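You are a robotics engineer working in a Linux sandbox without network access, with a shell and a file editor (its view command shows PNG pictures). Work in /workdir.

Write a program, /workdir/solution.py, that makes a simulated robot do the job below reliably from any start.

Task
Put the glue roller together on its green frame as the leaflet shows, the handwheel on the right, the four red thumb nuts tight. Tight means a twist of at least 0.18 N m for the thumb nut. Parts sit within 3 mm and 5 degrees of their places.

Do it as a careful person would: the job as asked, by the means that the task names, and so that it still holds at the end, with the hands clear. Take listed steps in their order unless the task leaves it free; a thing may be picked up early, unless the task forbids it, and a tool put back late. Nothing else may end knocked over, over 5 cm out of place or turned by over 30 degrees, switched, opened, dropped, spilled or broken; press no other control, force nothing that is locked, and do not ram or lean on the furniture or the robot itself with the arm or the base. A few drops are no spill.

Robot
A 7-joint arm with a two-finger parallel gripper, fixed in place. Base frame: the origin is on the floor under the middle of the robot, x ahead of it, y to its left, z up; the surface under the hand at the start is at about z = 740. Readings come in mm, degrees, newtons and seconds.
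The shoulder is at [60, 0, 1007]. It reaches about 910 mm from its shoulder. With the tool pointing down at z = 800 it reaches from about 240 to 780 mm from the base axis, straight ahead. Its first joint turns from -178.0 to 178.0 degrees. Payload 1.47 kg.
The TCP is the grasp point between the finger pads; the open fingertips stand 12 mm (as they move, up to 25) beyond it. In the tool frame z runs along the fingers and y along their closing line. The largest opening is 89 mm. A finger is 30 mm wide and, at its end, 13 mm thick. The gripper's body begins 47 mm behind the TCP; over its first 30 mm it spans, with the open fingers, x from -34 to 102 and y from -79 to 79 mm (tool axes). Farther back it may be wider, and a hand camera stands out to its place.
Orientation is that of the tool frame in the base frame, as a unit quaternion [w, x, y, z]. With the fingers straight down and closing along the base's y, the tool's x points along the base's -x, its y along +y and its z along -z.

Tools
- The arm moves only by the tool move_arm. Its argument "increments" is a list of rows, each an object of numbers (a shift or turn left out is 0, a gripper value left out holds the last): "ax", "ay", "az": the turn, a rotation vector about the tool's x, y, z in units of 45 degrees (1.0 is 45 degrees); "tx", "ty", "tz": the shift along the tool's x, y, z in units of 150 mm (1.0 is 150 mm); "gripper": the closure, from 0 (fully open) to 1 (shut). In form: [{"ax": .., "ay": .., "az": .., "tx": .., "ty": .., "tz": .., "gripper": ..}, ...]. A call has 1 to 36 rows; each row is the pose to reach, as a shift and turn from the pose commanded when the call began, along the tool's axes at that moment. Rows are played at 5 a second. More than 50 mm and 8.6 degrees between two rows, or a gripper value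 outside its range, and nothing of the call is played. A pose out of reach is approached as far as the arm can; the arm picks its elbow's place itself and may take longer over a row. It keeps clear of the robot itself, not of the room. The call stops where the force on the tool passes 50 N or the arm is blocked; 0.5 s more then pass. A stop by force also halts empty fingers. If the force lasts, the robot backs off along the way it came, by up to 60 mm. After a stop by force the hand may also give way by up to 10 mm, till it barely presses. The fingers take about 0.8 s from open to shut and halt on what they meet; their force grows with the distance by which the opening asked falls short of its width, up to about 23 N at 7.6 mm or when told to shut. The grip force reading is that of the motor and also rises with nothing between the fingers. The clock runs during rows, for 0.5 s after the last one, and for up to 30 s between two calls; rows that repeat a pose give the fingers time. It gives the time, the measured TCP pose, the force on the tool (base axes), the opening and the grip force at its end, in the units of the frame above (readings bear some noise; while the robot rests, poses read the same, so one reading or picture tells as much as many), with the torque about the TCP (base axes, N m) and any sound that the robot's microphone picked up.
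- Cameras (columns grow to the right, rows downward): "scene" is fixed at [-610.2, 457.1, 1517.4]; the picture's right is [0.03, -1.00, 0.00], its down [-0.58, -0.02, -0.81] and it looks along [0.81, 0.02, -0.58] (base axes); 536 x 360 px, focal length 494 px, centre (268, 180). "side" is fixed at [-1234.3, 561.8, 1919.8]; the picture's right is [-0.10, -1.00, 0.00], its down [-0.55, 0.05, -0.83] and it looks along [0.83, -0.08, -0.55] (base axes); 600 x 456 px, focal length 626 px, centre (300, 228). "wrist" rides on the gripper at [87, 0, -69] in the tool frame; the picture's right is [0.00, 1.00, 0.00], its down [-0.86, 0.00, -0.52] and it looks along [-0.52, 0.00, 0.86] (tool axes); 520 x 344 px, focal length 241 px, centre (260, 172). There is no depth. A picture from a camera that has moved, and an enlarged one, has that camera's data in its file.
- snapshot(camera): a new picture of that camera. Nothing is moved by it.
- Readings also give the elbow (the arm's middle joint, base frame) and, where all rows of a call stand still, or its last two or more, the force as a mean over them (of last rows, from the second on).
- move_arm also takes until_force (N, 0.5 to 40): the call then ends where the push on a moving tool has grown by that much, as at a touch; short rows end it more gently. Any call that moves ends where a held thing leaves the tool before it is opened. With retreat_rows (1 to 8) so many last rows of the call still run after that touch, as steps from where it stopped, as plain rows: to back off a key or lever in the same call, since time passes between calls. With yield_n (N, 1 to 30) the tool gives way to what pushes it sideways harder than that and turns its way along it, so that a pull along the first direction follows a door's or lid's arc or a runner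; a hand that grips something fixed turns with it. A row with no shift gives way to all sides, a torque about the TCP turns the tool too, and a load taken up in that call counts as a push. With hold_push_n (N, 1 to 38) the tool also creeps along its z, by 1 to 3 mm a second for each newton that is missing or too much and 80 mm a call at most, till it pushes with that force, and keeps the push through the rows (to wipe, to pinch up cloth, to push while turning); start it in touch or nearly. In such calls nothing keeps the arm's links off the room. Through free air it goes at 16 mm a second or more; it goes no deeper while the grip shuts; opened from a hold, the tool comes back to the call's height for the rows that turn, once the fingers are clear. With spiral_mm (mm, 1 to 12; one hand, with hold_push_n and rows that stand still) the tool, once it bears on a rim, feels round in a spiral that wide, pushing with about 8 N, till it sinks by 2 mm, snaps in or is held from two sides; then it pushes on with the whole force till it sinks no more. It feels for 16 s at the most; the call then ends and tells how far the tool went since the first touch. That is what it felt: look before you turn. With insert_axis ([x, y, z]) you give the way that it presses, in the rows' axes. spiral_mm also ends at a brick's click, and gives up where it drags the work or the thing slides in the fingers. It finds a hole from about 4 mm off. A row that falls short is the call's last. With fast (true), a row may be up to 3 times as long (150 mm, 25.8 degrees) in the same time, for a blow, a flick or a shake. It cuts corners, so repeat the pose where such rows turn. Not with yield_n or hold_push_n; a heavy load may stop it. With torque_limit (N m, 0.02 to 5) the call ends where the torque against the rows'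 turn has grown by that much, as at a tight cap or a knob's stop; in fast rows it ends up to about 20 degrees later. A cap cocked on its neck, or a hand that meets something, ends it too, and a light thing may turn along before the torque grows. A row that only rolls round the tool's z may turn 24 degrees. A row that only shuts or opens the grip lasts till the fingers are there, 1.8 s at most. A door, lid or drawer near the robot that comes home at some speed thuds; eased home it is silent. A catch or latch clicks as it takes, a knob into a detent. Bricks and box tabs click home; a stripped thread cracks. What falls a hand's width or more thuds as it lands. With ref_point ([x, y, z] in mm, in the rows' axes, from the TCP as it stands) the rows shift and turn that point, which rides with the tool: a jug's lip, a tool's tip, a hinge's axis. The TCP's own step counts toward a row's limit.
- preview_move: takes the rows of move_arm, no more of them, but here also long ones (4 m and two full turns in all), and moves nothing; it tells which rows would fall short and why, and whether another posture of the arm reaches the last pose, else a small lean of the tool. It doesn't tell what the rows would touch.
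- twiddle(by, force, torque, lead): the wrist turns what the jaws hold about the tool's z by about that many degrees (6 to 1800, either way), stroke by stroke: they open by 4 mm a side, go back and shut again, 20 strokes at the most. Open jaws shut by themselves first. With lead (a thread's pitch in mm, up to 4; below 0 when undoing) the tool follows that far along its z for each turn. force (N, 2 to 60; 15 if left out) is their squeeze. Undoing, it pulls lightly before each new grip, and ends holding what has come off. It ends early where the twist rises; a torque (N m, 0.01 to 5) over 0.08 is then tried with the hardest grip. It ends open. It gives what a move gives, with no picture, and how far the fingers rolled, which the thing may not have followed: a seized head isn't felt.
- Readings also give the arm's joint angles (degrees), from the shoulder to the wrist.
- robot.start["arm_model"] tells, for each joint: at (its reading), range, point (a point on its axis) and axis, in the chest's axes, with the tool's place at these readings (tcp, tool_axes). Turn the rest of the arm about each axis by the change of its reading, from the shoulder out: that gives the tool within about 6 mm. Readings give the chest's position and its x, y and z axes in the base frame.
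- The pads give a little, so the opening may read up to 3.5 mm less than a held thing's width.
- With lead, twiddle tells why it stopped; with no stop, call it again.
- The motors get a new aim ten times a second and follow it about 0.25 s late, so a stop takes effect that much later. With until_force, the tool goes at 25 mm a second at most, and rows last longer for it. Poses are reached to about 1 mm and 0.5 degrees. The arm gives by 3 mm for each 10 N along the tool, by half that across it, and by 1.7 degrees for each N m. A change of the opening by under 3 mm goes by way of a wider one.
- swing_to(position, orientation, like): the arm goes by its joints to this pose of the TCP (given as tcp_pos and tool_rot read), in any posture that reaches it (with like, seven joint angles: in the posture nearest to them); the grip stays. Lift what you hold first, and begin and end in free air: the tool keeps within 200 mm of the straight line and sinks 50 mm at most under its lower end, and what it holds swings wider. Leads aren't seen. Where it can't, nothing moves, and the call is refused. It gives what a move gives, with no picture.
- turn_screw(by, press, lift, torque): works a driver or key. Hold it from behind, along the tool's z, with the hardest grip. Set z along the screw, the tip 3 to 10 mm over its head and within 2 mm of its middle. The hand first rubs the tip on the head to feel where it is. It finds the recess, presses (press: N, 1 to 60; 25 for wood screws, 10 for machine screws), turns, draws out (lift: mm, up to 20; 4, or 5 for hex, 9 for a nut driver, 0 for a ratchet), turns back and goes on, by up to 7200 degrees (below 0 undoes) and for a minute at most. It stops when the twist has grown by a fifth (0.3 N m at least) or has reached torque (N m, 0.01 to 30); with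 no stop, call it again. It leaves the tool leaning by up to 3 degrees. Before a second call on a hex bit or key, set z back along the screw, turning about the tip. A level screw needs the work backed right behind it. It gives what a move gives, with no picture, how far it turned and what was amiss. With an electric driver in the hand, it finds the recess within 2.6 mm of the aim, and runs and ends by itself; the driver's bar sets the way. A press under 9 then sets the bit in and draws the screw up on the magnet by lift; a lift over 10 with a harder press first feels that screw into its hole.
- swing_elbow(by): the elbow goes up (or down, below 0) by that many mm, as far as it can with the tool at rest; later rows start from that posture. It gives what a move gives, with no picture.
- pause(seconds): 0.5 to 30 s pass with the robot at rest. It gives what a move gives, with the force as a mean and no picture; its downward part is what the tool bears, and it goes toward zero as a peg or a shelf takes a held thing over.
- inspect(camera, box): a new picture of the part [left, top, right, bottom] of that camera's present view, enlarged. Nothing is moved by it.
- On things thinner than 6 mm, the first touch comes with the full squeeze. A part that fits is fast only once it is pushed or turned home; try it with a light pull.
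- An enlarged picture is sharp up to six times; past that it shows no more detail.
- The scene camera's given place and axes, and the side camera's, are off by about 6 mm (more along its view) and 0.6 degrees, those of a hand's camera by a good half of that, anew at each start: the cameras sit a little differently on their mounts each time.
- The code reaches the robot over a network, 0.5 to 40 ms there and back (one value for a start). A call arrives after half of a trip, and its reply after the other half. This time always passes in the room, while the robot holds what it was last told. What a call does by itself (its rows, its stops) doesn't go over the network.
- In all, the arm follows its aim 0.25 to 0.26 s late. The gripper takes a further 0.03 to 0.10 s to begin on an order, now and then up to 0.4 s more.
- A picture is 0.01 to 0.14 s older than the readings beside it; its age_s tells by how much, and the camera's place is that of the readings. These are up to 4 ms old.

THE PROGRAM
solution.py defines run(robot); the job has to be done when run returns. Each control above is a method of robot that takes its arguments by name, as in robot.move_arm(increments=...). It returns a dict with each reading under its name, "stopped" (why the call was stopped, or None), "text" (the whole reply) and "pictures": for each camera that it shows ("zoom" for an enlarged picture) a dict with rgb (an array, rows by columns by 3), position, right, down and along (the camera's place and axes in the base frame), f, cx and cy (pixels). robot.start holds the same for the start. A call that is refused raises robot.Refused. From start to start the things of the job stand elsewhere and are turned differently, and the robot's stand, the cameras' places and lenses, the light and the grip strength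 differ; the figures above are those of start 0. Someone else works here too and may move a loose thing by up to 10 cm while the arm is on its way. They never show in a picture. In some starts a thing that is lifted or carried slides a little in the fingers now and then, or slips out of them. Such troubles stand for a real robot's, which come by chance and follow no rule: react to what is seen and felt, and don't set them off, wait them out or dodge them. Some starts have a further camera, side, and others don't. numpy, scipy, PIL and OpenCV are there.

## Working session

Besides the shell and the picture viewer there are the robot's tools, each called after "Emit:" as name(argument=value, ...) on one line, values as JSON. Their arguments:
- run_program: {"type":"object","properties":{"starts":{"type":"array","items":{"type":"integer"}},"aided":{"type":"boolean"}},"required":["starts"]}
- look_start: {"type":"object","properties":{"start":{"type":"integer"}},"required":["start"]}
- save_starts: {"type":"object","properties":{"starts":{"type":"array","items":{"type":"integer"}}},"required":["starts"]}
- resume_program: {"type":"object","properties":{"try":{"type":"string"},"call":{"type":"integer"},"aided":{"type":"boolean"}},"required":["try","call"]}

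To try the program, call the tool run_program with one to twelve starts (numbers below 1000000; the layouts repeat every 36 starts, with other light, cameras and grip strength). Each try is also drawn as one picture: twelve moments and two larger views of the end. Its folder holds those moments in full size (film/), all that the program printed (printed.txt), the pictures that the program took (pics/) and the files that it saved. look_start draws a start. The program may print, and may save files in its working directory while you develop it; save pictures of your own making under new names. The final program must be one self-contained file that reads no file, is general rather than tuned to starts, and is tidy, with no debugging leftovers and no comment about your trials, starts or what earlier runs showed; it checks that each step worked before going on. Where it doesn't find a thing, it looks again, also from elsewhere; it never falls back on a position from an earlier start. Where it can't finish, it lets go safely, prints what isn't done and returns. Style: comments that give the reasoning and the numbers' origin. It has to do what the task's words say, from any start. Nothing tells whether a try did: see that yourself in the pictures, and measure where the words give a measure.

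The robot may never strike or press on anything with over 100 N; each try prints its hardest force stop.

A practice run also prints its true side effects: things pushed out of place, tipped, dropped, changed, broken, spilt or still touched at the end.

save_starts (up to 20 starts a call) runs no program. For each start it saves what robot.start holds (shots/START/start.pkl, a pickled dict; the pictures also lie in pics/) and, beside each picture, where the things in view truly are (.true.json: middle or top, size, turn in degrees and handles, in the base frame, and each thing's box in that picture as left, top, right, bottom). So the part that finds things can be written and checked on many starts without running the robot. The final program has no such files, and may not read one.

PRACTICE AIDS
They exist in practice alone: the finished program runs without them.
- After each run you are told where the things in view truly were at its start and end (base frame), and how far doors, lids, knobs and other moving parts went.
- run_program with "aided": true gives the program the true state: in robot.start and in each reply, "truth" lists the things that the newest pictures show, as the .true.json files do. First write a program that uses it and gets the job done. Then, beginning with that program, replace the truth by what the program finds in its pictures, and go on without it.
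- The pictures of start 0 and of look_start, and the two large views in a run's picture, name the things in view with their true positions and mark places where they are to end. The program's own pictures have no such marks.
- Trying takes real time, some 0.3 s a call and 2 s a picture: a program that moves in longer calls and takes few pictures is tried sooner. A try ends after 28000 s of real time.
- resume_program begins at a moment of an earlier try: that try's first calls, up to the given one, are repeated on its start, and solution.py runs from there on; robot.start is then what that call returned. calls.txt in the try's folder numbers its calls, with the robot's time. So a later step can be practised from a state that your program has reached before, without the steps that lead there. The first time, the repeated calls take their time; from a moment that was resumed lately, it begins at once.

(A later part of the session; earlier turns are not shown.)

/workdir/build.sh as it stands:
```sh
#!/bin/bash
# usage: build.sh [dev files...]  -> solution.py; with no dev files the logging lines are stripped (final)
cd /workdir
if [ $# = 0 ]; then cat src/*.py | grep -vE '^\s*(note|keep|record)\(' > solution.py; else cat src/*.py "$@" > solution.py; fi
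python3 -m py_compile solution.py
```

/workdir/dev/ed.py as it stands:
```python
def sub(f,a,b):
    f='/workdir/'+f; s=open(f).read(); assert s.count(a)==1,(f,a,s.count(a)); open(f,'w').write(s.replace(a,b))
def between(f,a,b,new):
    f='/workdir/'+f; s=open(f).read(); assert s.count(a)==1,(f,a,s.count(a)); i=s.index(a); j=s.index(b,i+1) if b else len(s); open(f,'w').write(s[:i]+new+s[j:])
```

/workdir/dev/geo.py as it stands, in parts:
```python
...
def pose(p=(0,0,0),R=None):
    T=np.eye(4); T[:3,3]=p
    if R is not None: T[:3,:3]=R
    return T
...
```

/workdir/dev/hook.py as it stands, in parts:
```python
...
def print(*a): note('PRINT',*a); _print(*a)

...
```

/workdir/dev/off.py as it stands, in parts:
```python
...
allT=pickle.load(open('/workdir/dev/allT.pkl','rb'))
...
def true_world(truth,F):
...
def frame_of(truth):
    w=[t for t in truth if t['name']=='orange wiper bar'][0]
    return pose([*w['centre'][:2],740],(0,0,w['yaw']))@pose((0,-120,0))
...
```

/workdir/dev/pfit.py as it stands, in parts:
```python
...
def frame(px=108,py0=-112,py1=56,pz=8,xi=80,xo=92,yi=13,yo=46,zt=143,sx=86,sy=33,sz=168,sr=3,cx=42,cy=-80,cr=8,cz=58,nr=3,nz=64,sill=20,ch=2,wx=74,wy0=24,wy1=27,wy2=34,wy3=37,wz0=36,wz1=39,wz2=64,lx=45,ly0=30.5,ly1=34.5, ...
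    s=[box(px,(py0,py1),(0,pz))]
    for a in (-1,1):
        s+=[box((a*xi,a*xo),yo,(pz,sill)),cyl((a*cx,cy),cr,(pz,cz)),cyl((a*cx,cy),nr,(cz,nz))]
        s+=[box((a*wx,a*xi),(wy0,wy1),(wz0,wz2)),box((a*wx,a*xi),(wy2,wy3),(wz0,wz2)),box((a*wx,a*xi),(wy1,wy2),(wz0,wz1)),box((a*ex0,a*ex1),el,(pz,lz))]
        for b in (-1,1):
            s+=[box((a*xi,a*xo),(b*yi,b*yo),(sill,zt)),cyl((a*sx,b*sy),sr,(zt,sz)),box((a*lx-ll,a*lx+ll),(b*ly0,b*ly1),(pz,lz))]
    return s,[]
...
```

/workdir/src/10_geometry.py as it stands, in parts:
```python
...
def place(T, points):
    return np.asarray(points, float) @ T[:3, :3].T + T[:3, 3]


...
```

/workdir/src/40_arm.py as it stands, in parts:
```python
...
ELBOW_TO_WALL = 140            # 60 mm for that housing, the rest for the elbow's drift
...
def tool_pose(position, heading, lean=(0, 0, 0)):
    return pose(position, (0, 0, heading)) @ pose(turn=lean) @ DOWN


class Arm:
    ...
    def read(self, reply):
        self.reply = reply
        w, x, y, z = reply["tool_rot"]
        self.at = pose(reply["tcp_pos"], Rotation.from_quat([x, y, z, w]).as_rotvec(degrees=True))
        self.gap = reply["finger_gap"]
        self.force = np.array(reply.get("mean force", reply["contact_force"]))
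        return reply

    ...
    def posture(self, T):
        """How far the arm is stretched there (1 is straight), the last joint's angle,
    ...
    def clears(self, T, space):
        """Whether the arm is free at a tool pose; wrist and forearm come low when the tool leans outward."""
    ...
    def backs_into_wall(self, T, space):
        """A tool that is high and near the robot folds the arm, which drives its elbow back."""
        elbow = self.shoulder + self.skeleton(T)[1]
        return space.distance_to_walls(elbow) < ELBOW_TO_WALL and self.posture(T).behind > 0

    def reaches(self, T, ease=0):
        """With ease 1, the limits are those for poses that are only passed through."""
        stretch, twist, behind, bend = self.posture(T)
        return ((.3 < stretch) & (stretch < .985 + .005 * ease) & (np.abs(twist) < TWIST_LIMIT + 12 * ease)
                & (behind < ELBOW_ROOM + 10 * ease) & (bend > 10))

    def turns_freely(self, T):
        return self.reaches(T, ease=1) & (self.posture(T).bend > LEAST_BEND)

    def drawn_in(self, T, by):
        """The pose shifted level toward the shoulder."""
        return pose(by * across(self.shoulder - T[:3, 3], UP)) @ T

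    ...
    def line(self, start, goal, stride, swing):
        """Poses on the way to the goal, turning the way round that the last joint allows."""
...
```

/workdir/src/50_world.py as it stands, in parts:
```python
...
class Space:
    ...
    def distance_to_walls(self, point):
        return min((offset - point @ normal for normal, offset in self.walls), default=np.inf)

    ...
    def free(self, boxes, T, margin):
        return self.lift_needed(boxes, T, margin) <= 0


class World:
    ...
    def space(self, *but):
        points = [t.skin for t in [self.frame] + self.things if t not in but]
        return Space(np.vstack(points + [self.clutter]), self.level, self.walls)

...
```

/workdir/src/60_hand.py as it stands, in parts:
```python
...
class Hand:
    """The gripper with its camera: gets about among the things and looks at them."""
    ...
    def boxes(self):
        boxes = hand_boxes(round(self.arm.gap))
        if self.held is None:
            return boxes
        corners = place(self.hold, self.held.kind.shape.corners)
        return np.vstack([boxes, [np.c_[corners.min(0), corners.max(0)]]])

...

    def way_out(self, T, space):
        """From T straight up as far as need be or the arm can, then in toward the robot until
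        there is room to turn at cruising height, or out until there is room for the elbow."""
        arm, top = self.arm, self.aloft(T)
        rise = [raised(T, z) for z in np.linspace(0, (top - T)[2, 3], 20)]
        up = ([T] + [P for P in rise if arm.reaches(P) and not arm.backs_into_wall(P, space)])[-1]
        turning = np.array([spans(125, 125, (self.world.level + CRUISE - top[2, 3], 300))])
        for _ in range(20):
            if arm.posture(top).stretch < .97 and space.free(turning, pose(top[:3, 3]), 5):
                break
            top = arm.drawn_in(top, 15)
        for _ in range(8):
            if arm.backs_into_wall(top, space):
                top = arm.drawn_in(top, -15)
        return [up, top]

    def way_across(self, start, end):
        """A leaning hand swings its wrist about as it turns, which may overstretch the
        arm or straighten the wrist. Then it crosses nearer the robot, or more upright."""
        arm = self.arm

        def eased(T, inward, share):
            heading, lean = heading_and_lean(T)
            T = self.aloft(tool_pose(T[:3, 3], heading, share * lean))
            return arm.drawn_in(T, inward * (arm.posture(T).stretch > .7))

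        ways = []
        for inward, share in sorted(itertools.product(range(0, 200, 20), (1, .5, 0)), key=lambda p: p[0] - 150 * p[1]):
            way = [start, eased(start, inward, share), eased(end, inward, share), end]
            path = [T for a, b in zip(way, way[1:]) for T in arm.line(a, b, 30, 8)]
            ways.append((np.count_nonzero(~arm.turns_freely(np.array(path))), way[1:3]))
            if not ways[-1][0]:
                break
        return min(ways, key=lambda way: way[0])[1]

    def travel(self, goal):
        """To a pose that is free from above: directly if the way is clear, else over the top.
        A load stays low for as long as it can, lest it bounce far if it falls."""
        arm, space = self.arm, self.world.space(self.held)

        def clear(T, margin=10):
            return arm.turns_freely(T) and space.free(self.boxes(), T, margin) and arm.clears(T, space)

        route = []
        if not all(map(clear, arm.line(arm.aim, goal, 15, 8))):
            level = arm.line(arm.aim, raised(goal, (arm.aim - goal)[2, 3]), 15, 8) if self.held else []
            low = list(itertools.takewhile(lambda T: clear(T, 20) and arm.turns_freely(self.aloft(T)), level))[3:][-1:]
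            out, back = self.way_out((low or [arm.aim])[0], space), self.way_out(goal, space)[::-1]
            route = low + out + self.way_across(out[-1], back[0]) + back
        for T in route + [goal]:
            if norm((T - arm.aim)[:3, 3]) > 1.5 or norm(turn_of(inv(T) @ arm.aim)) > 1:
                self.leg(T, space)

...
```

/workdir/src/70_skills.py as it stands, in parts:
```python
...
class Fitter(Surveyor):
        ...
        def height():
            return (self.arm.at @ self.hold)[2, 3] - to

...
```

Emit:
run_program(starts=[16,52,88,124], aided=true)

```text
start 16: the program ran to its end; ended at 931 s after 563 calls; force stops 0; side effects: none; picture: runs/041_start16/film.png
truly, at the start (base frame, mm): steel glue roller middle [329.0, 688.0, 778.0], turned -90.0 degrees; rubber roller middle [416.0, 700.0, 778.0], turned -90.0 degrees; glue trough middle [490.0, 648.0, 754.0], turned -89.0 degrees; feed table middle [280.0, 25.0, 756.0], turned 95.0 degrees; orange wiper bar middle [530.0, 420.0, 765.0], turned -90.0 degrees; brass bearing block middle [488.0, 404.0, 750.0], turned 150.0 degrees; white spacer block middle [328.0, 270.0, 777.0], turned 94.0 degrees; black bearing block middle [574.0, 323.0, 751.0], turned -65.0 degrees; bridge bar middle [510.0, 85.0, 761.0], turned -90.0 degrees; brass bearing block middle [616.0, 419.0, 750.0], turned -34.0 degrees; white spacer block middle [635.0, 195.0, 777.0], turned 105.0 degrees; black bearing block middle [394.0, -58.0, 751.0], turned 64.0 degrees; bridge bar middle [510.0, 35.0, 761.0], turned -90.0 degrees; thumb nut middle [466.0, 237.0, 748.0], turned 17.0 degrees; thumb nut middle [516.0, 196.0, 748.0], turned 72.0 degrees; thumb nut middle [635.0, 299.0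, 748.0], turned 18.0 degrees
truly, at the end (base frame, mm): steel glue roller middle [329.0, 688.0, 778.0], turned -90.0 degrees; rubber roller middle [416.0, 700.0, 778.0], turned -90.0 degrees; glue trough middle [490.0, 648.0, 754.0], turned -89.0 degrees; feed table middle [280.0, 25.0, 756.0], turned 95.0 degrees; orange wiper bar middle [530.0, 420.0, 765.0], turned -90.0 degrees; brass bearing block middle [488.0, 404.0, 750.0], turned 150.0 degrees; white spacer block middle [328.0, 270.0, 777.0], turned 94.0 degrees; black bearing block middle [574.0, 323.0, 751.0], turned -65.0 degrees; bridge bar middle [510.0, 85.0, 761.0], turned -90.0 degrees; brass bearing block middle [616.0, 419.0, 750.0], turned -34.0 degrees; white spacer block middle [635.0, 195.0, 777.0], turned 105.0 degrees; black bearing block middle [394.0, -58.0, 751.0], turned 64.0 degrees; bridge bar middle [510.0, 35.0, 761.0], turned -90.0 degrees; thumb nut middle [466.0, 237.0, 748.0], turned 17.0 degrees; thumb nut middle [516.0, 196.0, 748.0], turned 72.0 degrees; thumb nut middle [635.0, 299.0, 748.0], turned 18.0 degrees
{'samples': 13}
{'aside': 137, 'swings': 84, 'back': 156} 842 {'move_arm': (410, 541), 'snapshot': (2, 2), 'inspect': (53, 32), 'swing_elbow': (98, 66)}

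start 52: the program ran to its end; ended at 869 s after 499 calls; force stops 0; side effects: none; picture: runs/041_start52/film.png
truly, at the start (base frame, mm): steel glue roller middle [329.0, 688.0, 778.0], turned -90.0 degrees; rubber roller middle [416.0, 700.0, 778.0], turned -90.0 degrees; glue trough middle [490.0, 648.0, 754.0], turned -89.0 degrees; feed table middle [280.0, 25.0, 756.0], turned 95.0 degrees; orange wiper bar middle [530.0, 420.0, 765.0], turned -90.0 degrees; brass bearing block middle [488.0, 404.0, 750.0], turned 150.0 degrees; white spacer block middle [328.0, 270.0, 777.0], turned 94.0 degrees; black bearing block middle [574.0, 323.0, 751.0], turned -65.0 degrees; bridge bar middle [510.0, 85.0, 761.0], turned -90.0 degrees; brass bearing block middle [616.0, 419.0, 750.0], turned -34.0 degrees; white spacer block middle [635.0, 195.0, 777.0], turned 105.0 degrees; black bearing block middle [394.0, -58.0, 751.0], turned 64.0 degrees; bridge bar middle [510.0, 35.0, 761.0], turned -90.0 degrees; thumb nut middle [466.0, 237.0, 748.0], turned 17.0 degrees; thumb nut middle [516.0, 196.0, 748.0], turned 72.0 degrees; thumb nut middle [635.0, 299.0, 748.0], turned 18.0 degrees
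truly, at the end (base frame, mm): steel glue roller middle [329.0, 688.0, 778.0], turned -90.0 degrees; rubber roller middle [416.0, 700.0, 778.0], turned -90.0 degrees; glue trough middle [490.0, 648.0, 754.0], turned -89.0 degrees; feed table middle [280.0, 25.0, 756.0], turned 95.0 degrees; orange wiper bar middle [530.0, 420.0, 765.0], turned -90.0 degrees; brass bearing block middle [488.0, 404.0, 750.0], turned 150.0 degrees; white spacer block middle [328.0, 270.0, 777.0], turned 94.0 degrees; black bearing block middle [574.0, 323.0, 751.0], turned -65.0 degrees; bridge bar middle [510.0, 85.0, 761.0], turned -90.0 degrees; brass bearing block middle [616.0, 419.0, 750.0], turned -34.0 degrees; white spacer block middle [635.0, 195.0, 777.0], turned 105.0 degrees; black bearing block middle [394.0, -58.0, 751.0], turned 64.0 degrees; bridge bar middle [510.0, 35.0, 761.0], turned -90.0 degrees; thumb nut middle [466.0, 237.0, 748.0], turned 17.0 degrees; thumb nut middle [516.0, 196.0, 748.0], turned 72.0 degrees; thumb nut middle [635.0, 299.0, 748.0], turned 18.0 degrees
{'samples': 13}
{'aside': 93, 'swings': 83, 'back': 143} 822 {'move_arm': (352, 491), 'snapshot': (2, 2), 'inspect': (51, 31), 'swing_elbow': (94, 63)}

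start 88: the program ran to its end; ended at 903 s after 543 calls; force stops 0; side effects: none; picture: runs/041_start88/film.png
truly, at the start (base frame, mm): steel glue roller middle [329.0, 688.0, 778.0], turned -90.0 degrees; rubber roller middle [416.0, 700.0, 778.0], turned -90.0 degrees; glue trough middle [490.0, 648.0, 754.0], turned -89.0 degrees; feed table middle [280.0, 25.0, 756.0], turned 95.0 degrees; orange wiper bar middle [530.0, 420.0, 765.0], turned -90.0 degrees; brass bearing block middle [488.0, 404.0, 750.0], turned 150.0 degrees; white spacer block middle [328.0, 270.0, 777.0], turned 94.0 degrees; black bearing block middle [574.0, 323.0, 751.0], turned -65.0 degrees; bridge bar middle [510.0, 85.0, 761.0], turned -90.0 degrees; brass bearing block middle [616.0, 419.0, 750.0], turned -34.0 degrees; white spacer block middle [635.0, 195.0, 777.0], turned 105.0 degrees; black bearing block middle [394.0, -58.0, 751.0], turned 64.0 degrees; bridge bar middle [510.0, 35.0, 761.0], turned -90.0 degrees; thumb nut middle [466.0, 237.0, 748.0], turned 17.0 degrees; thumb nut middle [516.0, 196.0, 748.0], turned 72.0 degrees; thumb nut middle [635.0, 299.0, 748.0], turned 18.0 degrees
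truly, at the end (base frame, mm): steel glue roller middle [329.0, 688.0, 778.0], turned -90.0 degrees; rubber roller middle [416.0, 700.0, 778.0], turned -90.0 degrees; glue trough middle [490.0, 648.0, 754.0], turned -89.0 degrees; feed table middle [280.0, 25.0, 756.0], turned 95.0 degrees; orange wiper bar middle [530.0, 420.0, 765.0], turned -90.0 degrees; brass bearing block middle [488.0, 404.0, 750.0], turned 150.0 degrees; white spacer block middle [328.0, 270.0, 777.0], turned 94.0 degrees; black bearing block middle [574.0, 323.0, 751.0], turned -65.0 degrees; bridge bar middle [510.0, 85.0, 761.0], turned -90.0 degrees; brass bearing block middle [616.0, 419.0, 750.0], turned -34.0 degrees; white spacer block middle [635.0, 195.0, 777.0], turned 105.0 degrees; black bearing block middle [394.0, -58.0, 751.0], turned 64.0 degrees; bridge bar middle [510.0, 35.0, 761.0], turned -90.0 degrees; thumb nut middle [466.0, 237.0, 748.0], turned 17.0 degrees; thumb nut middle [516.0, 196.0, 748.0], turned 72.0 degrees; thumb nut middle [635.0, 299.0, 748.0], turned 18.0 degrees
{'samples': 12}
{'aside': 157, 'swings': 86, 'back': 170} 825 {'move_arm': (390, 523), 'snapshot': (2, 2), 'inspect': (49, 29), 'swing_elbow': (102, 67)}

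start 124: the program ran to its end; ended at 886 s after 526 calls; force stops 0; side effects: none; picture: runs/041_start124/film.png
truly, at the start (base frame, mm): steel glue roller middle [329.0, 688.0, 778.0], turned -90.0 degrees; rubber roller middle [416.0, 700.0, 778.0], turned -90.0 degrees; glue trough middle [490.0, 648.0, 754.0], turned -89.0 degrees; feed table middle [280.0, 25.0, 756.0], turned 95.0 degrees; orange wiper bar middle [530.0, 420.0, 765.0], turned -90.0 degrees; brass bearing block middle [488.0, 404.0, 750.0], turned 150.0 degrees; white spacer block middle [328.0, 270.0, 777.0], turned 94.0 degrees; black bearing block middle [574.0, 323.0, 751.0], turned -65.0 degrees; bridge bar middle [510.0, 85.0, 761.0], turned -90.0 degrees; brass bearing block middle [616.0, 419.0, 750.0], turned -34.0 degrees; white spacer block middle [635.0, 195.0, 777.0], turned 105.0 degrees; black bearing block middle [394.0, -58.0, 751.0], turned 64.0 degrees; bridge bar middle [510.0, 35.0, 761.0], turned -90.0 degrees; thumb nut middle [466.0, 237.0, 748.0], turned 17.0 degrees; thumb nut middle [516.0, 196.0, 748.0], turned 72.0 degrees; thumb nut middle [635.0, 299.0, 748.0], turned 18.0 degrees
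truly, at the end (base frame, mm): steel glue roller middle [329.0, 688.0, 778.0], turned -90.0 degrees; rubber roller middle [416.0, 700.0, 778.0], turned -90.0 degrees; glue trough middle [490.0, 648.0, 754.0], turned -89.0 degrees; feed table middle [280.0, 25.0, 756.0], turned 95.0 degrees; orange wiper bar middle [530.0, 420.0, 765.0], turned -90.0 degrees; brass bearing block middle [488.0, 404.0, 750.0], turned 150.0 degrees; white spacer block middle [328.0, 270.0, 777.0], turned 94.0 degrees; black bearing block middle [574.0, 323.0, 751.0], turned -65.0 degrees; bridge bar middle [510.0, 85.0, 761.0], turned -90.0 degrees; brass bearing block middle [616.0, 419.0, 750.0], turned -34.0 degrees; white spacer block middle [635.0, 195.0, 777.0], turned 105.0 degrees; black bearing block middle [394.0, -58.0, 751.0], turned 64.0 degrees; bridge bar middle [510.0, 35.0, 761.0], turned -90.0 degrees; thumb nut middle [466.0, 237.0, 748.0], turned 17.0 degrees; thumb nut middle [516.0, 196.0, 748.0], turned 72.0 degrees; thumb nut middle [635.0, 299.0, 748.0], turned 18.0 degrees
{'samples': 15}
{'aside': 78, 'swings': 70, 'back': 158} 795 {'move_arm': (396, 520), 'snapshot': (2, 1), 'inspect': (55, 34), 'swing_elbow': (73, 49)}
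```

```bash
cd /workdir; for s in 16 52 88 124; do echo == $s; grep -E '^ELBOW' runs/041_start$s/log.txt | awk '{print $2}' | sort -n | head -6 | tr '\n' ' '; echo; grep -E 'TROUBLE|STOP|GO FAILED' runs/041_start$s/log.txt | cut -c1-200;  grep -E '^ELBOW' runs/041_start$s/log.txt | sort -n -k2 | head -1 | tr -s ' ' | cut -c1-200; done; ./build.sh; cp solution.py dev/good/final_042.py; diff dev/good/final_037.py solution.py; grep -nE '\b(note|keep|record)\(' solution.py; awk 'length>120' solution.py | wc -l; python3 -m pyflakes solution.py 2>/dev/null | head
```

```text
== 16
53 54 81 87 98 100 
ELBOW 53 [ -47. -166. 1231.] tcp [382. 168. 966.] z [ 0.43 0.48 -0.76] [ 49. -50. -35. 170. -19. 19. 166.] [ 0.33 136.42 107.91 22.71] 
== 52
90 95 108 113 116 116 
ELBOW 90 [ -28. -128. 1265.] tcp [324. 189. 934.] z [ 0.63 -0.11 -0.77] [ 55. -40. -1. 166. -52. 48. -82.] [ 0.33 -83.92 95.73 48.08] 
== 88
30 43 59 69 76 76 
ELBOW 30 [ -89. -188. 1184.] tcp [337. 154. 968.] z [ 0.63 0.13 -0.77] [ 49. -63. -15. 174. -50. 40. -122.] [ 0.28 -155.91 170.36 25.82] 
== 124
92 98 123 127 128 128 
ELBOW 92 [ -60. -126. 1248.] tcp [357. 123. 945.] z [ 0.61 -0.21 -0.77] [ 45. -46. -5. 167. -53. 49. -88.] [ 0.32 -91.56 118.49 46.16] 
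738a739,740
> ELBOW_SWEEP = 400              # round the shoulder: the upper arm's 300 mm, and the elbow's housing
> ELBOW_TO_WALL = 140            # 60 mm for that housing, the rest for the elbow's drift
815c817
<         """Whether wrist and forearm are free at a tool pose; they come low when the tool leans outward."""
---
>         """Whether the arm is free at a tool pose; wrist and forearm come low when the tool leans outward."""
821c823
<         return (all(offset - crown @ normal > FOREARM_ROOM for normal, offset in space.walls)
---
>         return (space.distance_to_walls(crown) > FOREARM_ROOM and not self.backs_into_wall(T, space)
823a826,830
>     def backs_into_wall(self, T, space):
>         """A tool that is high and near the robot folds the arm, which drives its elbow back."""
>         elbow = self.shoulder + self.skeleton(T)[1]
>         return space.distance_to_walls(elbow) < ELBOW_TO_WALL and self.posture(T).behind > 0
> 
907,909c914,918
<     def raise_elbow(self):
<         """Left to itself the elbow drifts to the side, toward the room."""
<         if self.elbow_aside() > 70:
---
>     def raise_elbow(self, allowed=70):
>         """Left to itself the elbow drifts to the side, toward the room. A swing
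>         takes out only part of that, so it is repeated for as long as it helps."""
>         before = np.inf
>         while allowed < (aside := self.elbow_aside()) < before - 5:
911a921
>             before = aside
996a1007,1009
>     def distance_to_walls(self, point):
>         return min((offset - point @ normal for normal, offset in self.walls), default=np.inf)
> 
1465,1466c1478,1479
<         """From T straight up as far as need be or the arm reaches, then in
<         toward the robot until there is room to turn at cruising height."""
---
>         """From T straight up as far as need be or the arm can, then in toward the robot until
>         there is room to turn at cruising height, or out until there is room for the elbow."""
1468c1481,1482
<         up = raised(T, max([z for z in np.linspace(0, (top - T)[2, 3], 20) if arm.reaches(raised(T, z))], default=0))
---
>         rise = [raised(T, z) for z in np.linspace(0, (top - T)[2, 3], 20)]
>         up = ([T] + [P for P in rise if arm.reaches(P) and not arm.backs_into_wall(P, space)])[-1]
1473a1488,1490
>         for _ in range(8):
>             if arm.backs_into_wall(top, space):
>                 top = arm.drawn_in(top, -15)
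1511,1513c1528,1541
<                 arm.go(T)
<                 if T[2, 3] > self.world.level + CRUISE:
<                     arm.raise_elbow()
---
>                 self.leg(T, space)
> 
>     def leg(self, T, space):
>         """One straight stretch of a way. A folded arm's elbow drifts by up to 1.4 mm for each degree
>         that the tool turns: with a wall in its sweep, it is put back after every short stage."""
>         arm = self.arm
>         if space.distance_to_walls(arm.shoulder) < ELBOW_SWEEP:
>             for stage in arm.line(arm.aim, T, 120, 24):
>                 arm.go(stage)
>                 arm.raise_elbow(allowed=30)
>         else:
>             arm.go(T)
>             if T[2, 3] > self.world.level + CRUISE:
>                 arm.raise_elbow()
0
```

```bash
cd /workdir && n=$(grep -nE '^ELBOW 30 ' runs/041_start88/log.txt | head -1 | cut -d: -f1); sed -n "$((n-12)),$((n+10))p" runs/041_start88/log.txt | tr -s ' ' | cut -c1-170; echo;  n=$(grep -nE '^ELBOW 53 ' runs/041_start16/log.txt | head -1 | cut -d: -f1); sed -n "$((n-9)),$((n+7))p" runs/041_start16/log.txt | tr -s ' ' | cut -c1-170
```

```text
ELBOW 170 [ -29. -48. 1285.] tcp [344. 154. 967.] z [ 0.18 -0.23 -0.96] [ 33. -30. 6. 146. -15. 64. -84.] [ 0.48 -82.9 68.43 71.66] 
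ELBOW 143 [ -41. -75. 1276.] tcp [342. 155. 968.] z [ 0.27 -0.15 -0.95] [ 37. -36. 2. 151. -18. 59. -102.] [ 0.44 -102.57 94.88 64.43] 
ELBOW 109 [ -53. -109. 1262.] tcp [339. 155. 968.] z [ 0.32 -0.05 -0.95] [ 42. -42. -5. 156. -21. 54. -122.] [ 0.4 -126.15 120.01 57.07] 
ELBOW 76 [ -53. -142. 1242.] tcp [337. 155. 968.] z [ 0.33 0.07 -0.94] [ 47. -48. -13. 160. -23. 51. -142.] [ 0.37 -153.94 138.63 50.83] 
ELBOW 76 [ -53. -142. 1242.] tcp [337. 155. 968.] z [ 0.33 0.07 -0.94] [ 47. -48. -13. 160. -23. 51. -142.] [ 0.37 -153.94 138.63 50.83] 
elbow 51.1 -> 51.1 tool moved 0.0 0.0
ELBOW 69 [-117. -149. 1195.] tcp [338. 156. 968.] z [ 0.63 0.13 -0.76] [ 39. -61. -4. 175. -36. 33. -131.] [ 0.28 -154.28 167.78 25.47] 
ELBOW 126 [-112. -92. 1234.] tcp [337. 156. 909.] z [ 0.63 0.13 -0.76] [ 29. -51. -0. 181. -45. 16. -123.] [ 0.31 -146.99 91.38 14.5 ] 
ELBOW 126 [-112. -92. 1234.] tcp [337. 156. 910.] z [ 0.63 0.13 -0.76] [ 29. -51. -0. 181. -45. 16. -123.] [ 0.31 -147.13 91.54 14.51] 
elbow 59.63 -> 59.55 tool moved 0.22 0.0
ELBOW 157 [ -24. -61. 1285.] tcp [338. 156. 857.] z [ 0.63 0.13 -0.76] [ 30. -31. -10. 173. -104. 11. -71.] [ 0.36 -98.54 13.96 14.28] 
ELBOW 87 [ -80. -131. 1234.] tcp [339. 155. 909.] z [ 0.63 0.13 -0.77] [ 39. -51. -15. 178. -64. 23. -111.] [ 0.32 -150.19 88.7 14.48] 
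ELBOW 30 [ -89. -188. 1184.] tcp [337. 154. 968.] z [ 0.63 0.13 -0.77] [ 49. -63. -15. 174. -50. 40. -122.] [ 0.28 -155.91 170.36 25.82] 
ELBOW 43 [ -21. -176. 1228.] tcp [338. 155. 968.] z [ 0.34 0.07 -0.94] [ 59. -50. -23. 159. -34. 55. -134.] [ 0.37 -153.93 138.76 49.97] 
ELBOW 59 [ -38. -159. 1239.] tcp [338. 155. 968.] z [ 0.34 0.07 -0.94] [ 53. -49. -18. 160. -29. 52. -138.] [ 0.37 -153.91 138.81 49.96] 
ELBOW 82 [ -60. -136. 1243.] tcp [338. 155. 968.] z [ 0.34 0.07 -0.94] [ 45. -47. -11. 160. -22. 50. -144.] [ 0.37 -153.93 138.76 49.97] 
ELBOW 87 [ -59. -132. 1245.] tcp [338. 155. 968.] z [ 0.34 0.07 -0.94] [ 45. -47. -11. 160. -22. 50. -144.] [ 0.37 -153.93 138.82 50. ] 
elbow 96.8 -> 38.79 tool moved 0.1 0.0
ELBOW 116 [ -56. -102. 1262.] tcp [350. 140. 968.] z [ 0.29 -0.04 -0.96] [ 39. -41. -7. 156. -19. 54. -128.] [ 0.41 -133.77 117.1 56.76] 
ELBOW 148 [ -42. -70. 1274.] tcp [362. 125. 969.] z [ 0.21 -0.12 -0.97] [ 34. -35. -4. 150. -17. 59. -113.] [ 0.45 -116.3 90.68 63.75] 
ELBOW 166 [ -27. -52. 1287.] tcp [373. 111. 969.] z [ 0.12 -0.14 -0.98] [ 29. -30. -3. 145. -13. 62. -98.] [ 0.49 -100.97 69.66 68.54] 
elbow 46.79 -> 46.81 tool moved 0.24 0.0

elbow 64.13 -> 29.57 tool moved 0.2 0.25
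elbow 58.13 -> 1.63 tool moved 0.32 0.0
ELBOW 128 [ -81. -91. 1252.] tcp [384. 170. 969.] z [ 0.44 0.47 -0.77] [ 32. -44. -8. 168. 27. 20. 134.] [ 0.33 137.62 107.66 22.76] 
ELBOW 128 [ -81. -91. 1252.] tcp [384. 170. 969.] z [ 0.43 0.47 -0.77] [ 32. -44. -8. 168. 27. 20. 134.] [ 0.33 137.16 107.56 22.85] 
elbow 53.88 -> 54.21 tool moved 0.1 0.11
ELBOW 87 [ 81. -132. 1274.] tcp [382. 171. 857.] z [ 0.43 0.48 -0.76] [ 81. -32. -54. 174. 38. -16. 116.] [ 0.41 98.2 -23.96 14.02] 
ELBOW 126 [ 69. -93. 1288.] tcp [382. 171. 857.] z [ 0.43 0.48 -0.76] [ 66. -21. -62. 174. -39. -16. 173.] [ 0.41 98.51 -24.25 14. ] 
ELBOW 124 [ 68. -95. 1291.] tcp [382. 172. 857.] z [ 0.43 0.48 -0.76] [ 66. -21. -62. 174. -39. -16. 173.] [ 0.41 98.42 -24.04 14.02] 
elbow 132.87 -> 93.89 tool moved 0.41 0.0
ELBOW 53 [ -47. -166. 1231.] tcp [382. 168. 966.] z [ 0.43 0.48 -0.76] [ 49. -50. -35. 170. -19. 19. 166.] [ 0.33 136.42 107.91 22.71] 
ELBOW 54 [ -47. -165. 1232.] tcp [383. 172. 968.] z [ 0.43 0.48 -0.76] [ 49. -49. -34. 169. -19. 19. 166.] [ 0.33 138.23 106.9 22.41] 
ELBOW 98 [ -67. -121. 1247.] tcp [382. 172. 968.] z [ 0.43 0.48 -0.76] [ 38. -46. -17. 170. 12. 18. 145.] [ 0.33 138.4 107.16 22.39] 
ELBOW 128 [ -79. -91. 1252.] tcp [382. 172. 968.] z [ 0.43 0.48 -0.76] [ 31. -44. -6. 168. 30. 20. 133.] [ 0.33 138.4 107.16 22.39] 
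ELBOW 128 [ -79. -91. 1252.] tcp [382. 172. 968.] z [ 0.43 0.48 -0.76] [ 31. -44. -6. 168. 30. 20. 133.] [ 0.33 138.4 107.16 22.39] 
elbow 133.18 -> 53.59 tool moved 0.32 0.0
```

```bash
cd /workdir && python3 - <<'E'
exec(open('dev/ed.py').read())
f='src/40_arm.py'
between(f,'''    def backs_into_wall(self''','''    def reaches(self''','''    def backs_into_wall(self, T, space):
        """A tool that is high and near the robot folds the arm and drives its elbow
        back, from where it may swing to either side."""
        return self.posture(T).behind > max(space.distance_to_walls(self.shoulder) - ELBOW_TO_WALL, 0)

''')
sub(f,'ELBOW_TO_WALL = 140 ','ELBOW_TO_WALL = 130 ')
f='src/60_hand.py'
sub(f,'def way_across(self, start, end):','def way_across(self, start, end, space):')
sub(f,'''        """A leaning hand swings its wrist about as it turns, which may overstretch the
        arm or straighten the wrist. Then it crosses nearer the robot, or more upright."""''','''        """A leaning hand swings its wrist about as it turns, which may overstretch or fold
        the arm, or straighten the wrist. Then it crosses nearer the robot, or more upright."""''')
sub(f,'''            path = [T for a, b in zip(way, way[1:]) for T in arm.line(a, b, 30, 8)]
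            ways.append((np.count_nonzero(~arm.turns_freely(np.array(path))), way[1:3]))''','''            path = np.array([T for a, b in zip(way, way[1:]) for T in arm.line(a, b, 30, 8)])
            ways.append((np.count_nonzero(~arm.turns_freely(path) | arm.backs_into_wall(path, space)), way[1:3]))''')
sub(f,'self.way_across(out[-1], back[0])','self.way_across(out[-1], back[0], space)')
E
grep -n "LIFT_OFF =" src/*.py; grep -n "way_across" dev/*.py src/*.py | grep -v good
cat > /tmp/wo2.py <<'E'
exec(open('/workdir/dev/off.py').read())
class R:
    def __init__(s,i): s.start=pickle.load(open(f'/workdir/shots/{i}/start.pkl','rb'))
rng=np.random.default_rng(0); i=16
h=Hand(R(i)); arm=h.arm; F=frame_of(allT[i]); W=h.world=true_world(allT[i],F)
W.walls=[(F[:3,1],F[:3,1]@F[:3,3]+292),(F[:3,0],F[:3,0]@F[:3,3]+638),(-F[:3,0],-F[:3,0]@F[:3,3]+642)]
sp=W.space(); P=[]
while len(P)<500:
    p=place(F,(rng.uniform(-100,600),rng.uniform(-200,100),rng.uniform(100,200)))
    T=tool_pose(p,rng.uniform(0,360),(0,rng.choice([0,-14,14,-30,30,40,-40]),0))
    if arm.reaches(T) and arm.posture(T).stretch<.6 and sp.free(h.boxes(),T,10) and arm.clears(T,sp): P.append(T)
legs=[]; h.leg=lambda T,s: (legs.extend(arm.line(arm.aim,T,10,6)), setattr(arm,'aim',T))
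B=[];bad=unre=0; t0=time.time()
for a,b in zip(P[::2],P[1::2]):
    legs.clear(); arm.aim=a; h.travel(b); L=np.array(legs)
    B.append(arm.posture(L).behind.max()); bad+=not all(sp.free(h.boxes(),T,4) for T in L); unre+=(np.abs(arm.posture(L).twist).max()>170) or arm.posture(L).stretch.max()>.99
print('behind pct',np.percentile(B,[50,90,99,100]),'collide',bad,'unreachable',unre,time.time()-t0)
E
timeout 500 python3 /tmp/wo2.py & timeout 400 python3 dev/ptest.py "[16]"; wait
```

```text
src/50_world.py:167:LIFT_OFF = 85       # straight up by this much clears a standing spacer
src/60_hand.py:43:    def way_across(self, start, end, space):
src/60_hand.py:75:            route = low + out + self.way_across(out[-1], back[0], space) + back
behind pct [ 50.81 113.15 220.09 244.04] collide 2 unreachable 4 13.637309312820435
16 16s glue :park glue  [-228   80]->[504 140] p5 w2 l10 4s | thumb:park thumb [121 225]->[252 -16] p8 w26 l10 0s
```

```bash
cd /workdir && cat >> /tmp/wo2.py <<'E'
def desc(T): return f"{T[:3,3].round()} z{T[:3,2].round(2)} {np.array(arm.posture(T)).round(2)}"
for a,b in zip(P[::2],P[1::2]):
    legs.clear(); arm.aim=a; h.travel(b); L=np.array(legs); be=arm.posture(L).behind
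    col=[T for T in L if not sp.free(h.boxes(),T,4)]
    un=(np.abs(arm.posture(L).twist).max()>170) or arm.posture(L).stretch.max()>.99
    if be.max()>150 or col or un: print('COL' if col else 'UN' if un else 'BACK',desc(a),'->',desc(b),'|',desc(col[0] if col else L[be.argmax()]))
E
timeout 500 python3 /tmp/wo2.py | tr -s ' ' | cut -c1-260
```

```text
behind pct [ 50.81 113.15 220.09 244.04] collide 2 unreachable 4 16.003493547439575
COL [ 455. -135. 840.] z[ 0.31 -0.39 -0.87] [ 0.44 -100.22 -75.32 19.55] -> [ 278. -103. 902.] z[-0.21 -0.12 -0.97] [ 0.39 137.97 81.24 70.6 ] | [ 345. -118. 955.] z[-0.03 0.03 -1. ] [ 0.48 23.27 69.5 72.1 ]
BACK [374. 308. 901.] z[ 0.19 0.16 -0.97] [ 0.5 6.32 -42.08 38.97] -> [ 391. -152. 892.] z[ 0.32 -0.56 -0.77] [ 0.35 -82.93 22.45 28.21] | [ 337. -127. 964.] z[ 0.32 -0.56 -0.77] [ 0.3 -103.84 166.64 46.6 ]
COL [407. -94. 901.] z[ 0.49 0.1 -0.87] [ 0.34 123.07 41.15 23.38] -> [309. 171. 875.] z[-0.23 0.06 -0.97] [ 0.46 -142.83 -5.57 64.07] | [415. -81. 957.] z[ 0.38 0.25 -0.89] [ 0.42 106.99 68.16 50.5 ]
BACK [238. 236. 859.] z[ 0.64 -0.07 -0.77] [ 0.32 -56.16 15.57 49.58] -> [273. 55. 880.] z[ 0.3 -0.57 -0.77] [ 0.31 133.71 68.22 71.15] | [314. 113. 960.] z[ 0.37 -0.06 -0.93] [ 0.33 49.75 175.46 56.02]
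BACK [293. 43. 924.] z[-0.05 -0.64 -0.77] [ 0.45 141.82 28.97 88.51] -> [238. -69. 908.] z[-0.64 0.03 -0.77] [ 0.49 -8.22 -8.7 96.74] | [270. -3. 961.] z[ 0.07 -0.1 -0.99] [ 0.35 62.5 203.93 77.36]
UN [288. 288. 850.] z[ 0.27 0.58 -0.77] [ 0.43 103.15 -39.21 11.97] -> [426. -82. 915.] z[-0. 0. -1.] [ 0.52 27.8 -10.14 60.63] | [297. 299. 964.] z[ 0.24 0.52 -0.82] [ 0.35 154.6 83.92 22.35]
UN [238. 252. 874.] z[ 0.25 0.59 -0.77] [ 0.36 122.88 39.04 14.76] -> [ 313. -103. 897.] z[-0.16 -0.18 -0.97] [ 0.41 126.46 53.39 65.42] | [296. 125. 960.] z[ 0.14 0.23 -0.96] [ 0.34 139.65 175.74 61.12]
BACK [341. 206. 863.] z[ 0.16 0.62 -0.77] [ 0.34 -110.29 0.06 30.27] -> [ 328. -138. 903.] z[-0.29 -0.57 -0.77] [ 0.46 132.29 -10.08 75.66] | [316. 61. 958.] z[ 0.62 -0.17 -0.77] [ 0.24 54.85 229.52 44.75]
UN [393. 39. 869.] z[ 0.64 -0.07 -0.77] [ 0.39 -118.54 7.44 13.7 ] -> [510. 209. 907.] z[ 0.19 0.15 -0.97] [ 0.59 -19.38 -84.89 43.58] | [438. 44. 964.] z[ 0.57 -0.06 -0.82] [ 0.34 -156.76 86.06 22.06]
BACK [375. 109. 922.] z[ 0.12 0.21 -0.97] [ 0.4 -53.85 64.43 49.72] -> [ 379. -118. 870.] z[-0.43 -0.48 -0.77] [ 0.57 143.31 -99.57 81.22] | [281. -82. 958.] z[ 0. 0. -1.] [ 0.39 111.15 159.43 75.91]
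BACK [256. 208. 939.] z[ 0.5 -0.41 -0.77] [ 0.45 127.47 36.74 81.3 ] -> [423. -91. 887.] z[ 0.33 -0.38 -0.87] [ 0.37 -104.9 8.44 27.32] | [299. 131. 958.] z[ 0.19 0.01 -0.98] [ 0.37 30.48 157.44 62.87]
BACK [225. 224. 840.] z[ 0.44 -0.23 -0.87] [ 0.35 127.37 -7.73 52.81] -> [231. -94. 923.] z[-0.49 -0.11 -0.87] [ 0.44 -22.99 62.47 90.62] | [233. 90. 957.] z[ 0.06 -0.01 -1. ] [ 0.34 39.63 217.44 79.59]
BACK [223. 55. 884.] z[ 0.05 -0.64 -0.77] [ 0.35 149.58 54.45 83.64] -> [382. 125. 849.] z[ 0.04 0.24 -0.97] [ 0.4 -79.04 -22.04 38.14] | [252. 65. 958.] z[-0. 0. -1.] [ 0.36 104.28 196.94 80.25]
BACK [215. 30. 864.] z[-0.35 -0.36 -0.87] [ 0.35 -15.75 50.06 78.73] -> [383. 15. 852.] z[ 0.6 0.23 -0.77] [ 0.36 -87.32 3.87 14.07] | [244. 35. 957.] z[-0.18 -0.19 -0.97] [ 0.41 -25.78 151.54 90.2 ]
UN [427. 144. 875.] z[ 0.48 0.15 -0.87] [ 0.4 146.76 -37.32 12.16] -> [479. 140. 922.] z[ 0.25 -0.43 -0.87] [ 0.6 -72.42 -71.2 65.34] | [427. 144. 957.] z[ 0.48 0.15 -0.87] [ 0.37 -172.46 63.09 25.13]
BACK [260. 167. 939.] z[-0.23 -0.45 -0.87] [ 0.56 -14.43 -6.73 95.27] -> [307. -64. 934.] z[-0.17 -0.47 -0.87] [ 0.42 127.03 73.51 79.91] | [291. 13. 957.] z[ 0.11 -0.14 -0.98] [ 0.36 65.42 184.64 72.49]
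BACK [261. 152. 891.] z[-0.38 0.32 -0.87] [ 0.41 -136.07 31.5 73.79] -> [270. -26. 853.] z[-0.17 -0.17 -0.97] [ 0.31 142.83 69.84 59.86] | [290. 72. 956.] z[ 0.36 0.15 -0.92] [ 0.25 -3.24 244.04 55.5 ]
BACK [ 347. -125. 907.] z[ 0.2 -0.14 -0.97] [ 0.34 16.75 87.24 41.58] -> [236. 118. 882.] z[ 0.04 -0.5 -0.87] [ 0.39 -31.98 38.54 77.65] | [248. 91. 957.] z[-0. -0. -1.] [ 0.37 -54.24 188.71 78.92]
BACK [264. 253. 927.] z[-0.22 0.11 -0.97] [ 0.49 62.99 27.26 68.9 ] -> [241. 32. 881.] z[-0.2 0.61 -0.77] [ 0.34 -146.53 52.34 81.01] | [269. 111. 957.] z[ 0.17 0.32 -0.93] [ 0.3 -48.16 222.64 63.11]
BACK [405. 129. 885.] z[ 0.34 0.37 -0.87] [ 0.35 -59.65 13.66 20. ] -> [212. -45. 893.] z[-0.64 -0.05 -0.77] [ 0.44 -8.12 11.34 93.12] | [220. -38. 964.] z[-0.32 -0.03 -0.95] [ 0.42 -12.75 154.44 96.62]
```

```bash
cd /workdir && python3 - <<'E'
exec(open('dev/ed.py').read())
f='src/60_hand.py'
sub(f,'''        for _ in range(8):
            if arm.backs_into_wall(top, space):
                top = arm.drawn_in(top, -15)
        return [up, top]
''','''        return [up, self.unfolded(top, space)]
''')
sub(f,'''    def way_out(self, T, space):''','''    def unfolded(self, T, space):
        """The pose shifted toward the bench's back, if need be, till the elbow is clear of the walls."""
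        for _ in range(10):
            if self.arm.backs_into_wall(T, space):
                T = pose(15 * self.world.frame.T[:3, 1]) @ T
        return T

    def way_out(self, T, space):''')
sub(f,'''        """From T straight up as far as need be or the arm can, then in toward the robot until
        there is room to turn at cruising height, or out until there is room for the elbow."""''','''        """From T straight up as far as need be or the arm can, then in
        toward the robot until there is room to turn at cruising height."""''')
sub(f,'''            return arm.drawn_in(T, inward * (arm.posture(T).stretch > .7))''','''            return self.unfolded(arm.drawn_in(T, inward * (arm.posture(T).stretch > .7)), space)''')
E
timeout 500 python3 /tmp/wo2.py | tr -s ' ' | cut -c1-260
```

```text
behind pct [ 51.9 89.02 124.63 161.77] collide 0 unreachable 3 20.622726917266846
UN [393. 39. 869.] z[ 0.64 -0.07 -0.77] [ 0.39 -118.54 7.44 13.7 ] -> [510. 209. 907.] z[ 0.19 0.15 -0.97] [ 0.59 -19.38 -84.89 43.58] | [440. 44. 964.] z[ 0.61 -0.11 -0.78] [ 0.35 -146.15 82.13 20.1 ]
BACK [225. 224. 840.] z[ 0.44 -0.23 -0.87] [ 0.35 127.37 -7.73 52.81] -> [231. -94. 923.] z[-0.49 -0.11 -0.87] [ 0.44 -22.99 62.47 90.62] | [281. 87. 957.] z[ 0.03 -0. -1. ] [ 0.39 31.48 161.77 74.37]
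UN [244. 276. 843.] z[ 0.51 0.39 -0.77] [ 0.36 -83.23 -12.6 13.93] -> [286. 348. 939.] z[ 0.2 -0.14 -0.97] [ 0.6 -74.12 -41.58 69.13] | [245. 276. 914.] z[ 0.55 0.33 -0.77] [ 0.29 -112.85 89. 19.55]
UN [427. 144. 875.] z[ 0.48 0.15 -0.87] [ 0.4 146.76 -37.32 12.16] -> [479. 140. 922.] z[ 0.25 -0.43 -0.87] [ 0.6 -72.42 -71.2 65.34] | [427. 144. 957.] z[ 0.48 0.15 -0.87] [ 0.37 -172.46 63.09 25.13]
BACK [264. 253. 927.] z[-0.22 0.11 -0.97] [ 0.49 62.99 27.26 68.9 ] -> [241. 32. 881.] z[-0.2 0.61 -0.77] [ 0.34 -146.53 52.34 81.01] | [309. 105. 957.] z[ 0.08 0.17 -0.98] [ 0.38 -49.75 151.29 64.94]
```

```bash
cd /workdir && ./build.sh && cp solution.py dev/good/final_043.py && rm dev/good/final_042.py && ./build.sh dev/hook.py dev/phantom.py; sed -n '/def unfolded/,/def unwind/p' src/60_hand.py
```

```text
    def unfolded(self, T, space):
        """The pose shifted toward the bench's back, if need be, till the elbow is clear of the walls."""
        for _ in range(10):
            if self.arm.backs_into_wall(T, space):
                T = pose(15 * self.world.frame.T[:3, 1]) @ T
        return T

    def way_out(self, T, space):
        """From T straight up as far as need be or the arm can, then in
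        toward the robot until there is room to turn at cruising height."""
        arm, top = self.arm, self.aloft(T)
        rise = [raised(T, z) for z in np.linspace(0, (top - T)[2, 3], 20)]
        up = ([T] + [P for P in rise if arm.reaches(P) and not arm.backs_into_wall(P, space)])[-1]
        turning = np.array([spans(125, 125, (self.world.level + CRUISE - top[2, 3], 300))])
        for _ in range(20):
            if arm.posture(top).stretch < .97 and space.free(turning, pose(top[:3, 3]), 5):
                break
            top = arm.drawn_in(top, 15)
        return [up, self.unfolded(top, space)]

    def way_across(self, start, end, space):
        """A leaning hand swings its wrist about as it turns, which may overstretch or fold
        the arm, or straighten the wrist. Then it crosses nearer the robot, or more upright."""
        arm = self.arm

        def eased(T, inward, share):
            heading, lean = heading_and_lean(T)
            T = self.aloft(tool_pose(T[:3, 3], heading, share * lean))
            return self.unfolded(arm.drawn_in(T, inward * (arm.posture(T).stretch > .7)), space)

        ways = []
        for inward, share in sorted(itertools.product(range(0, 200, 20), (1, .5, 0)), key=lambda p: p[0] - 150 * p[1]):
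            way = [start, eased(start, inward, share), eased(end, inward, share), end]
            path = np.array([T for a, b in zip(way, way[1:]) for T in arm.line(a, b, 30, 8)])
            ways.append((np.count_nonzero(~arm.turns_freely(path) | arm.backs_into_wall(path, space)), way[1:3]))
            if not ways[-1][0]:
                break
        return min(ways, key=lambda way: way[0])[1]

    def travel(self, goal):
        """To a pose that is free from above: directly if the way is clear, else over the top.
        A load stays low for as long as it can, lest it bounce far if it falls."""
        arm, space = self.arm, self.world.space(self.held)

        def clear(T, margin=10):
            return arm.turns_freely(T) and space.free(self.boxes(), T, margin) and arm.clears(T, space)

        route = []
        if not all(map(clear, arm.line(arm.aim, goal, 15, 8))):
            level = arm.line(arm.aim, raised(goal, (arm.aim - goal)[2, 3]), 15, 8) if self.held else []
            low = list(itertools.takewhile(lambda T: clear(T, 20) and arm.turns_freely(self.aloft(T)), level))[3:][-1:]
            out, back = self.way_out((low or [arm.aim])[0], space), self.way_out(goal, space)[::-1]
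            route = low + out + self.way_across(out[-1], back[0], space) + back
        for T in route + [goal]:
            if norm((T - arm.aim)[:3, 3]) > 1.5 or norm(turn_of(inv(T) @ arm.aim)) > 1:
                self.leg(T, space)

    def leg(self, T, space):
        """One straight stretch of a way. A folded arm's elbow drifts by up to 1.4 mm for each degree
        that the tool turns: with a wall in its sweep, it is put back after every short stage."""
        arm = self.arm
        if space.distance_to_walls(arm.shoulder) < ELBOW_SWEEP:
            for stage in arm.line(arm.aim, T, 120, 24):
                arm.go(stage)
                arm.raise_elbow(allowed=30)
        else:
            arm.go(T)
            if T[2, 3] > self.world.level + CRUISE:
                arm.raise_elbow()

    def unwind(self):
```

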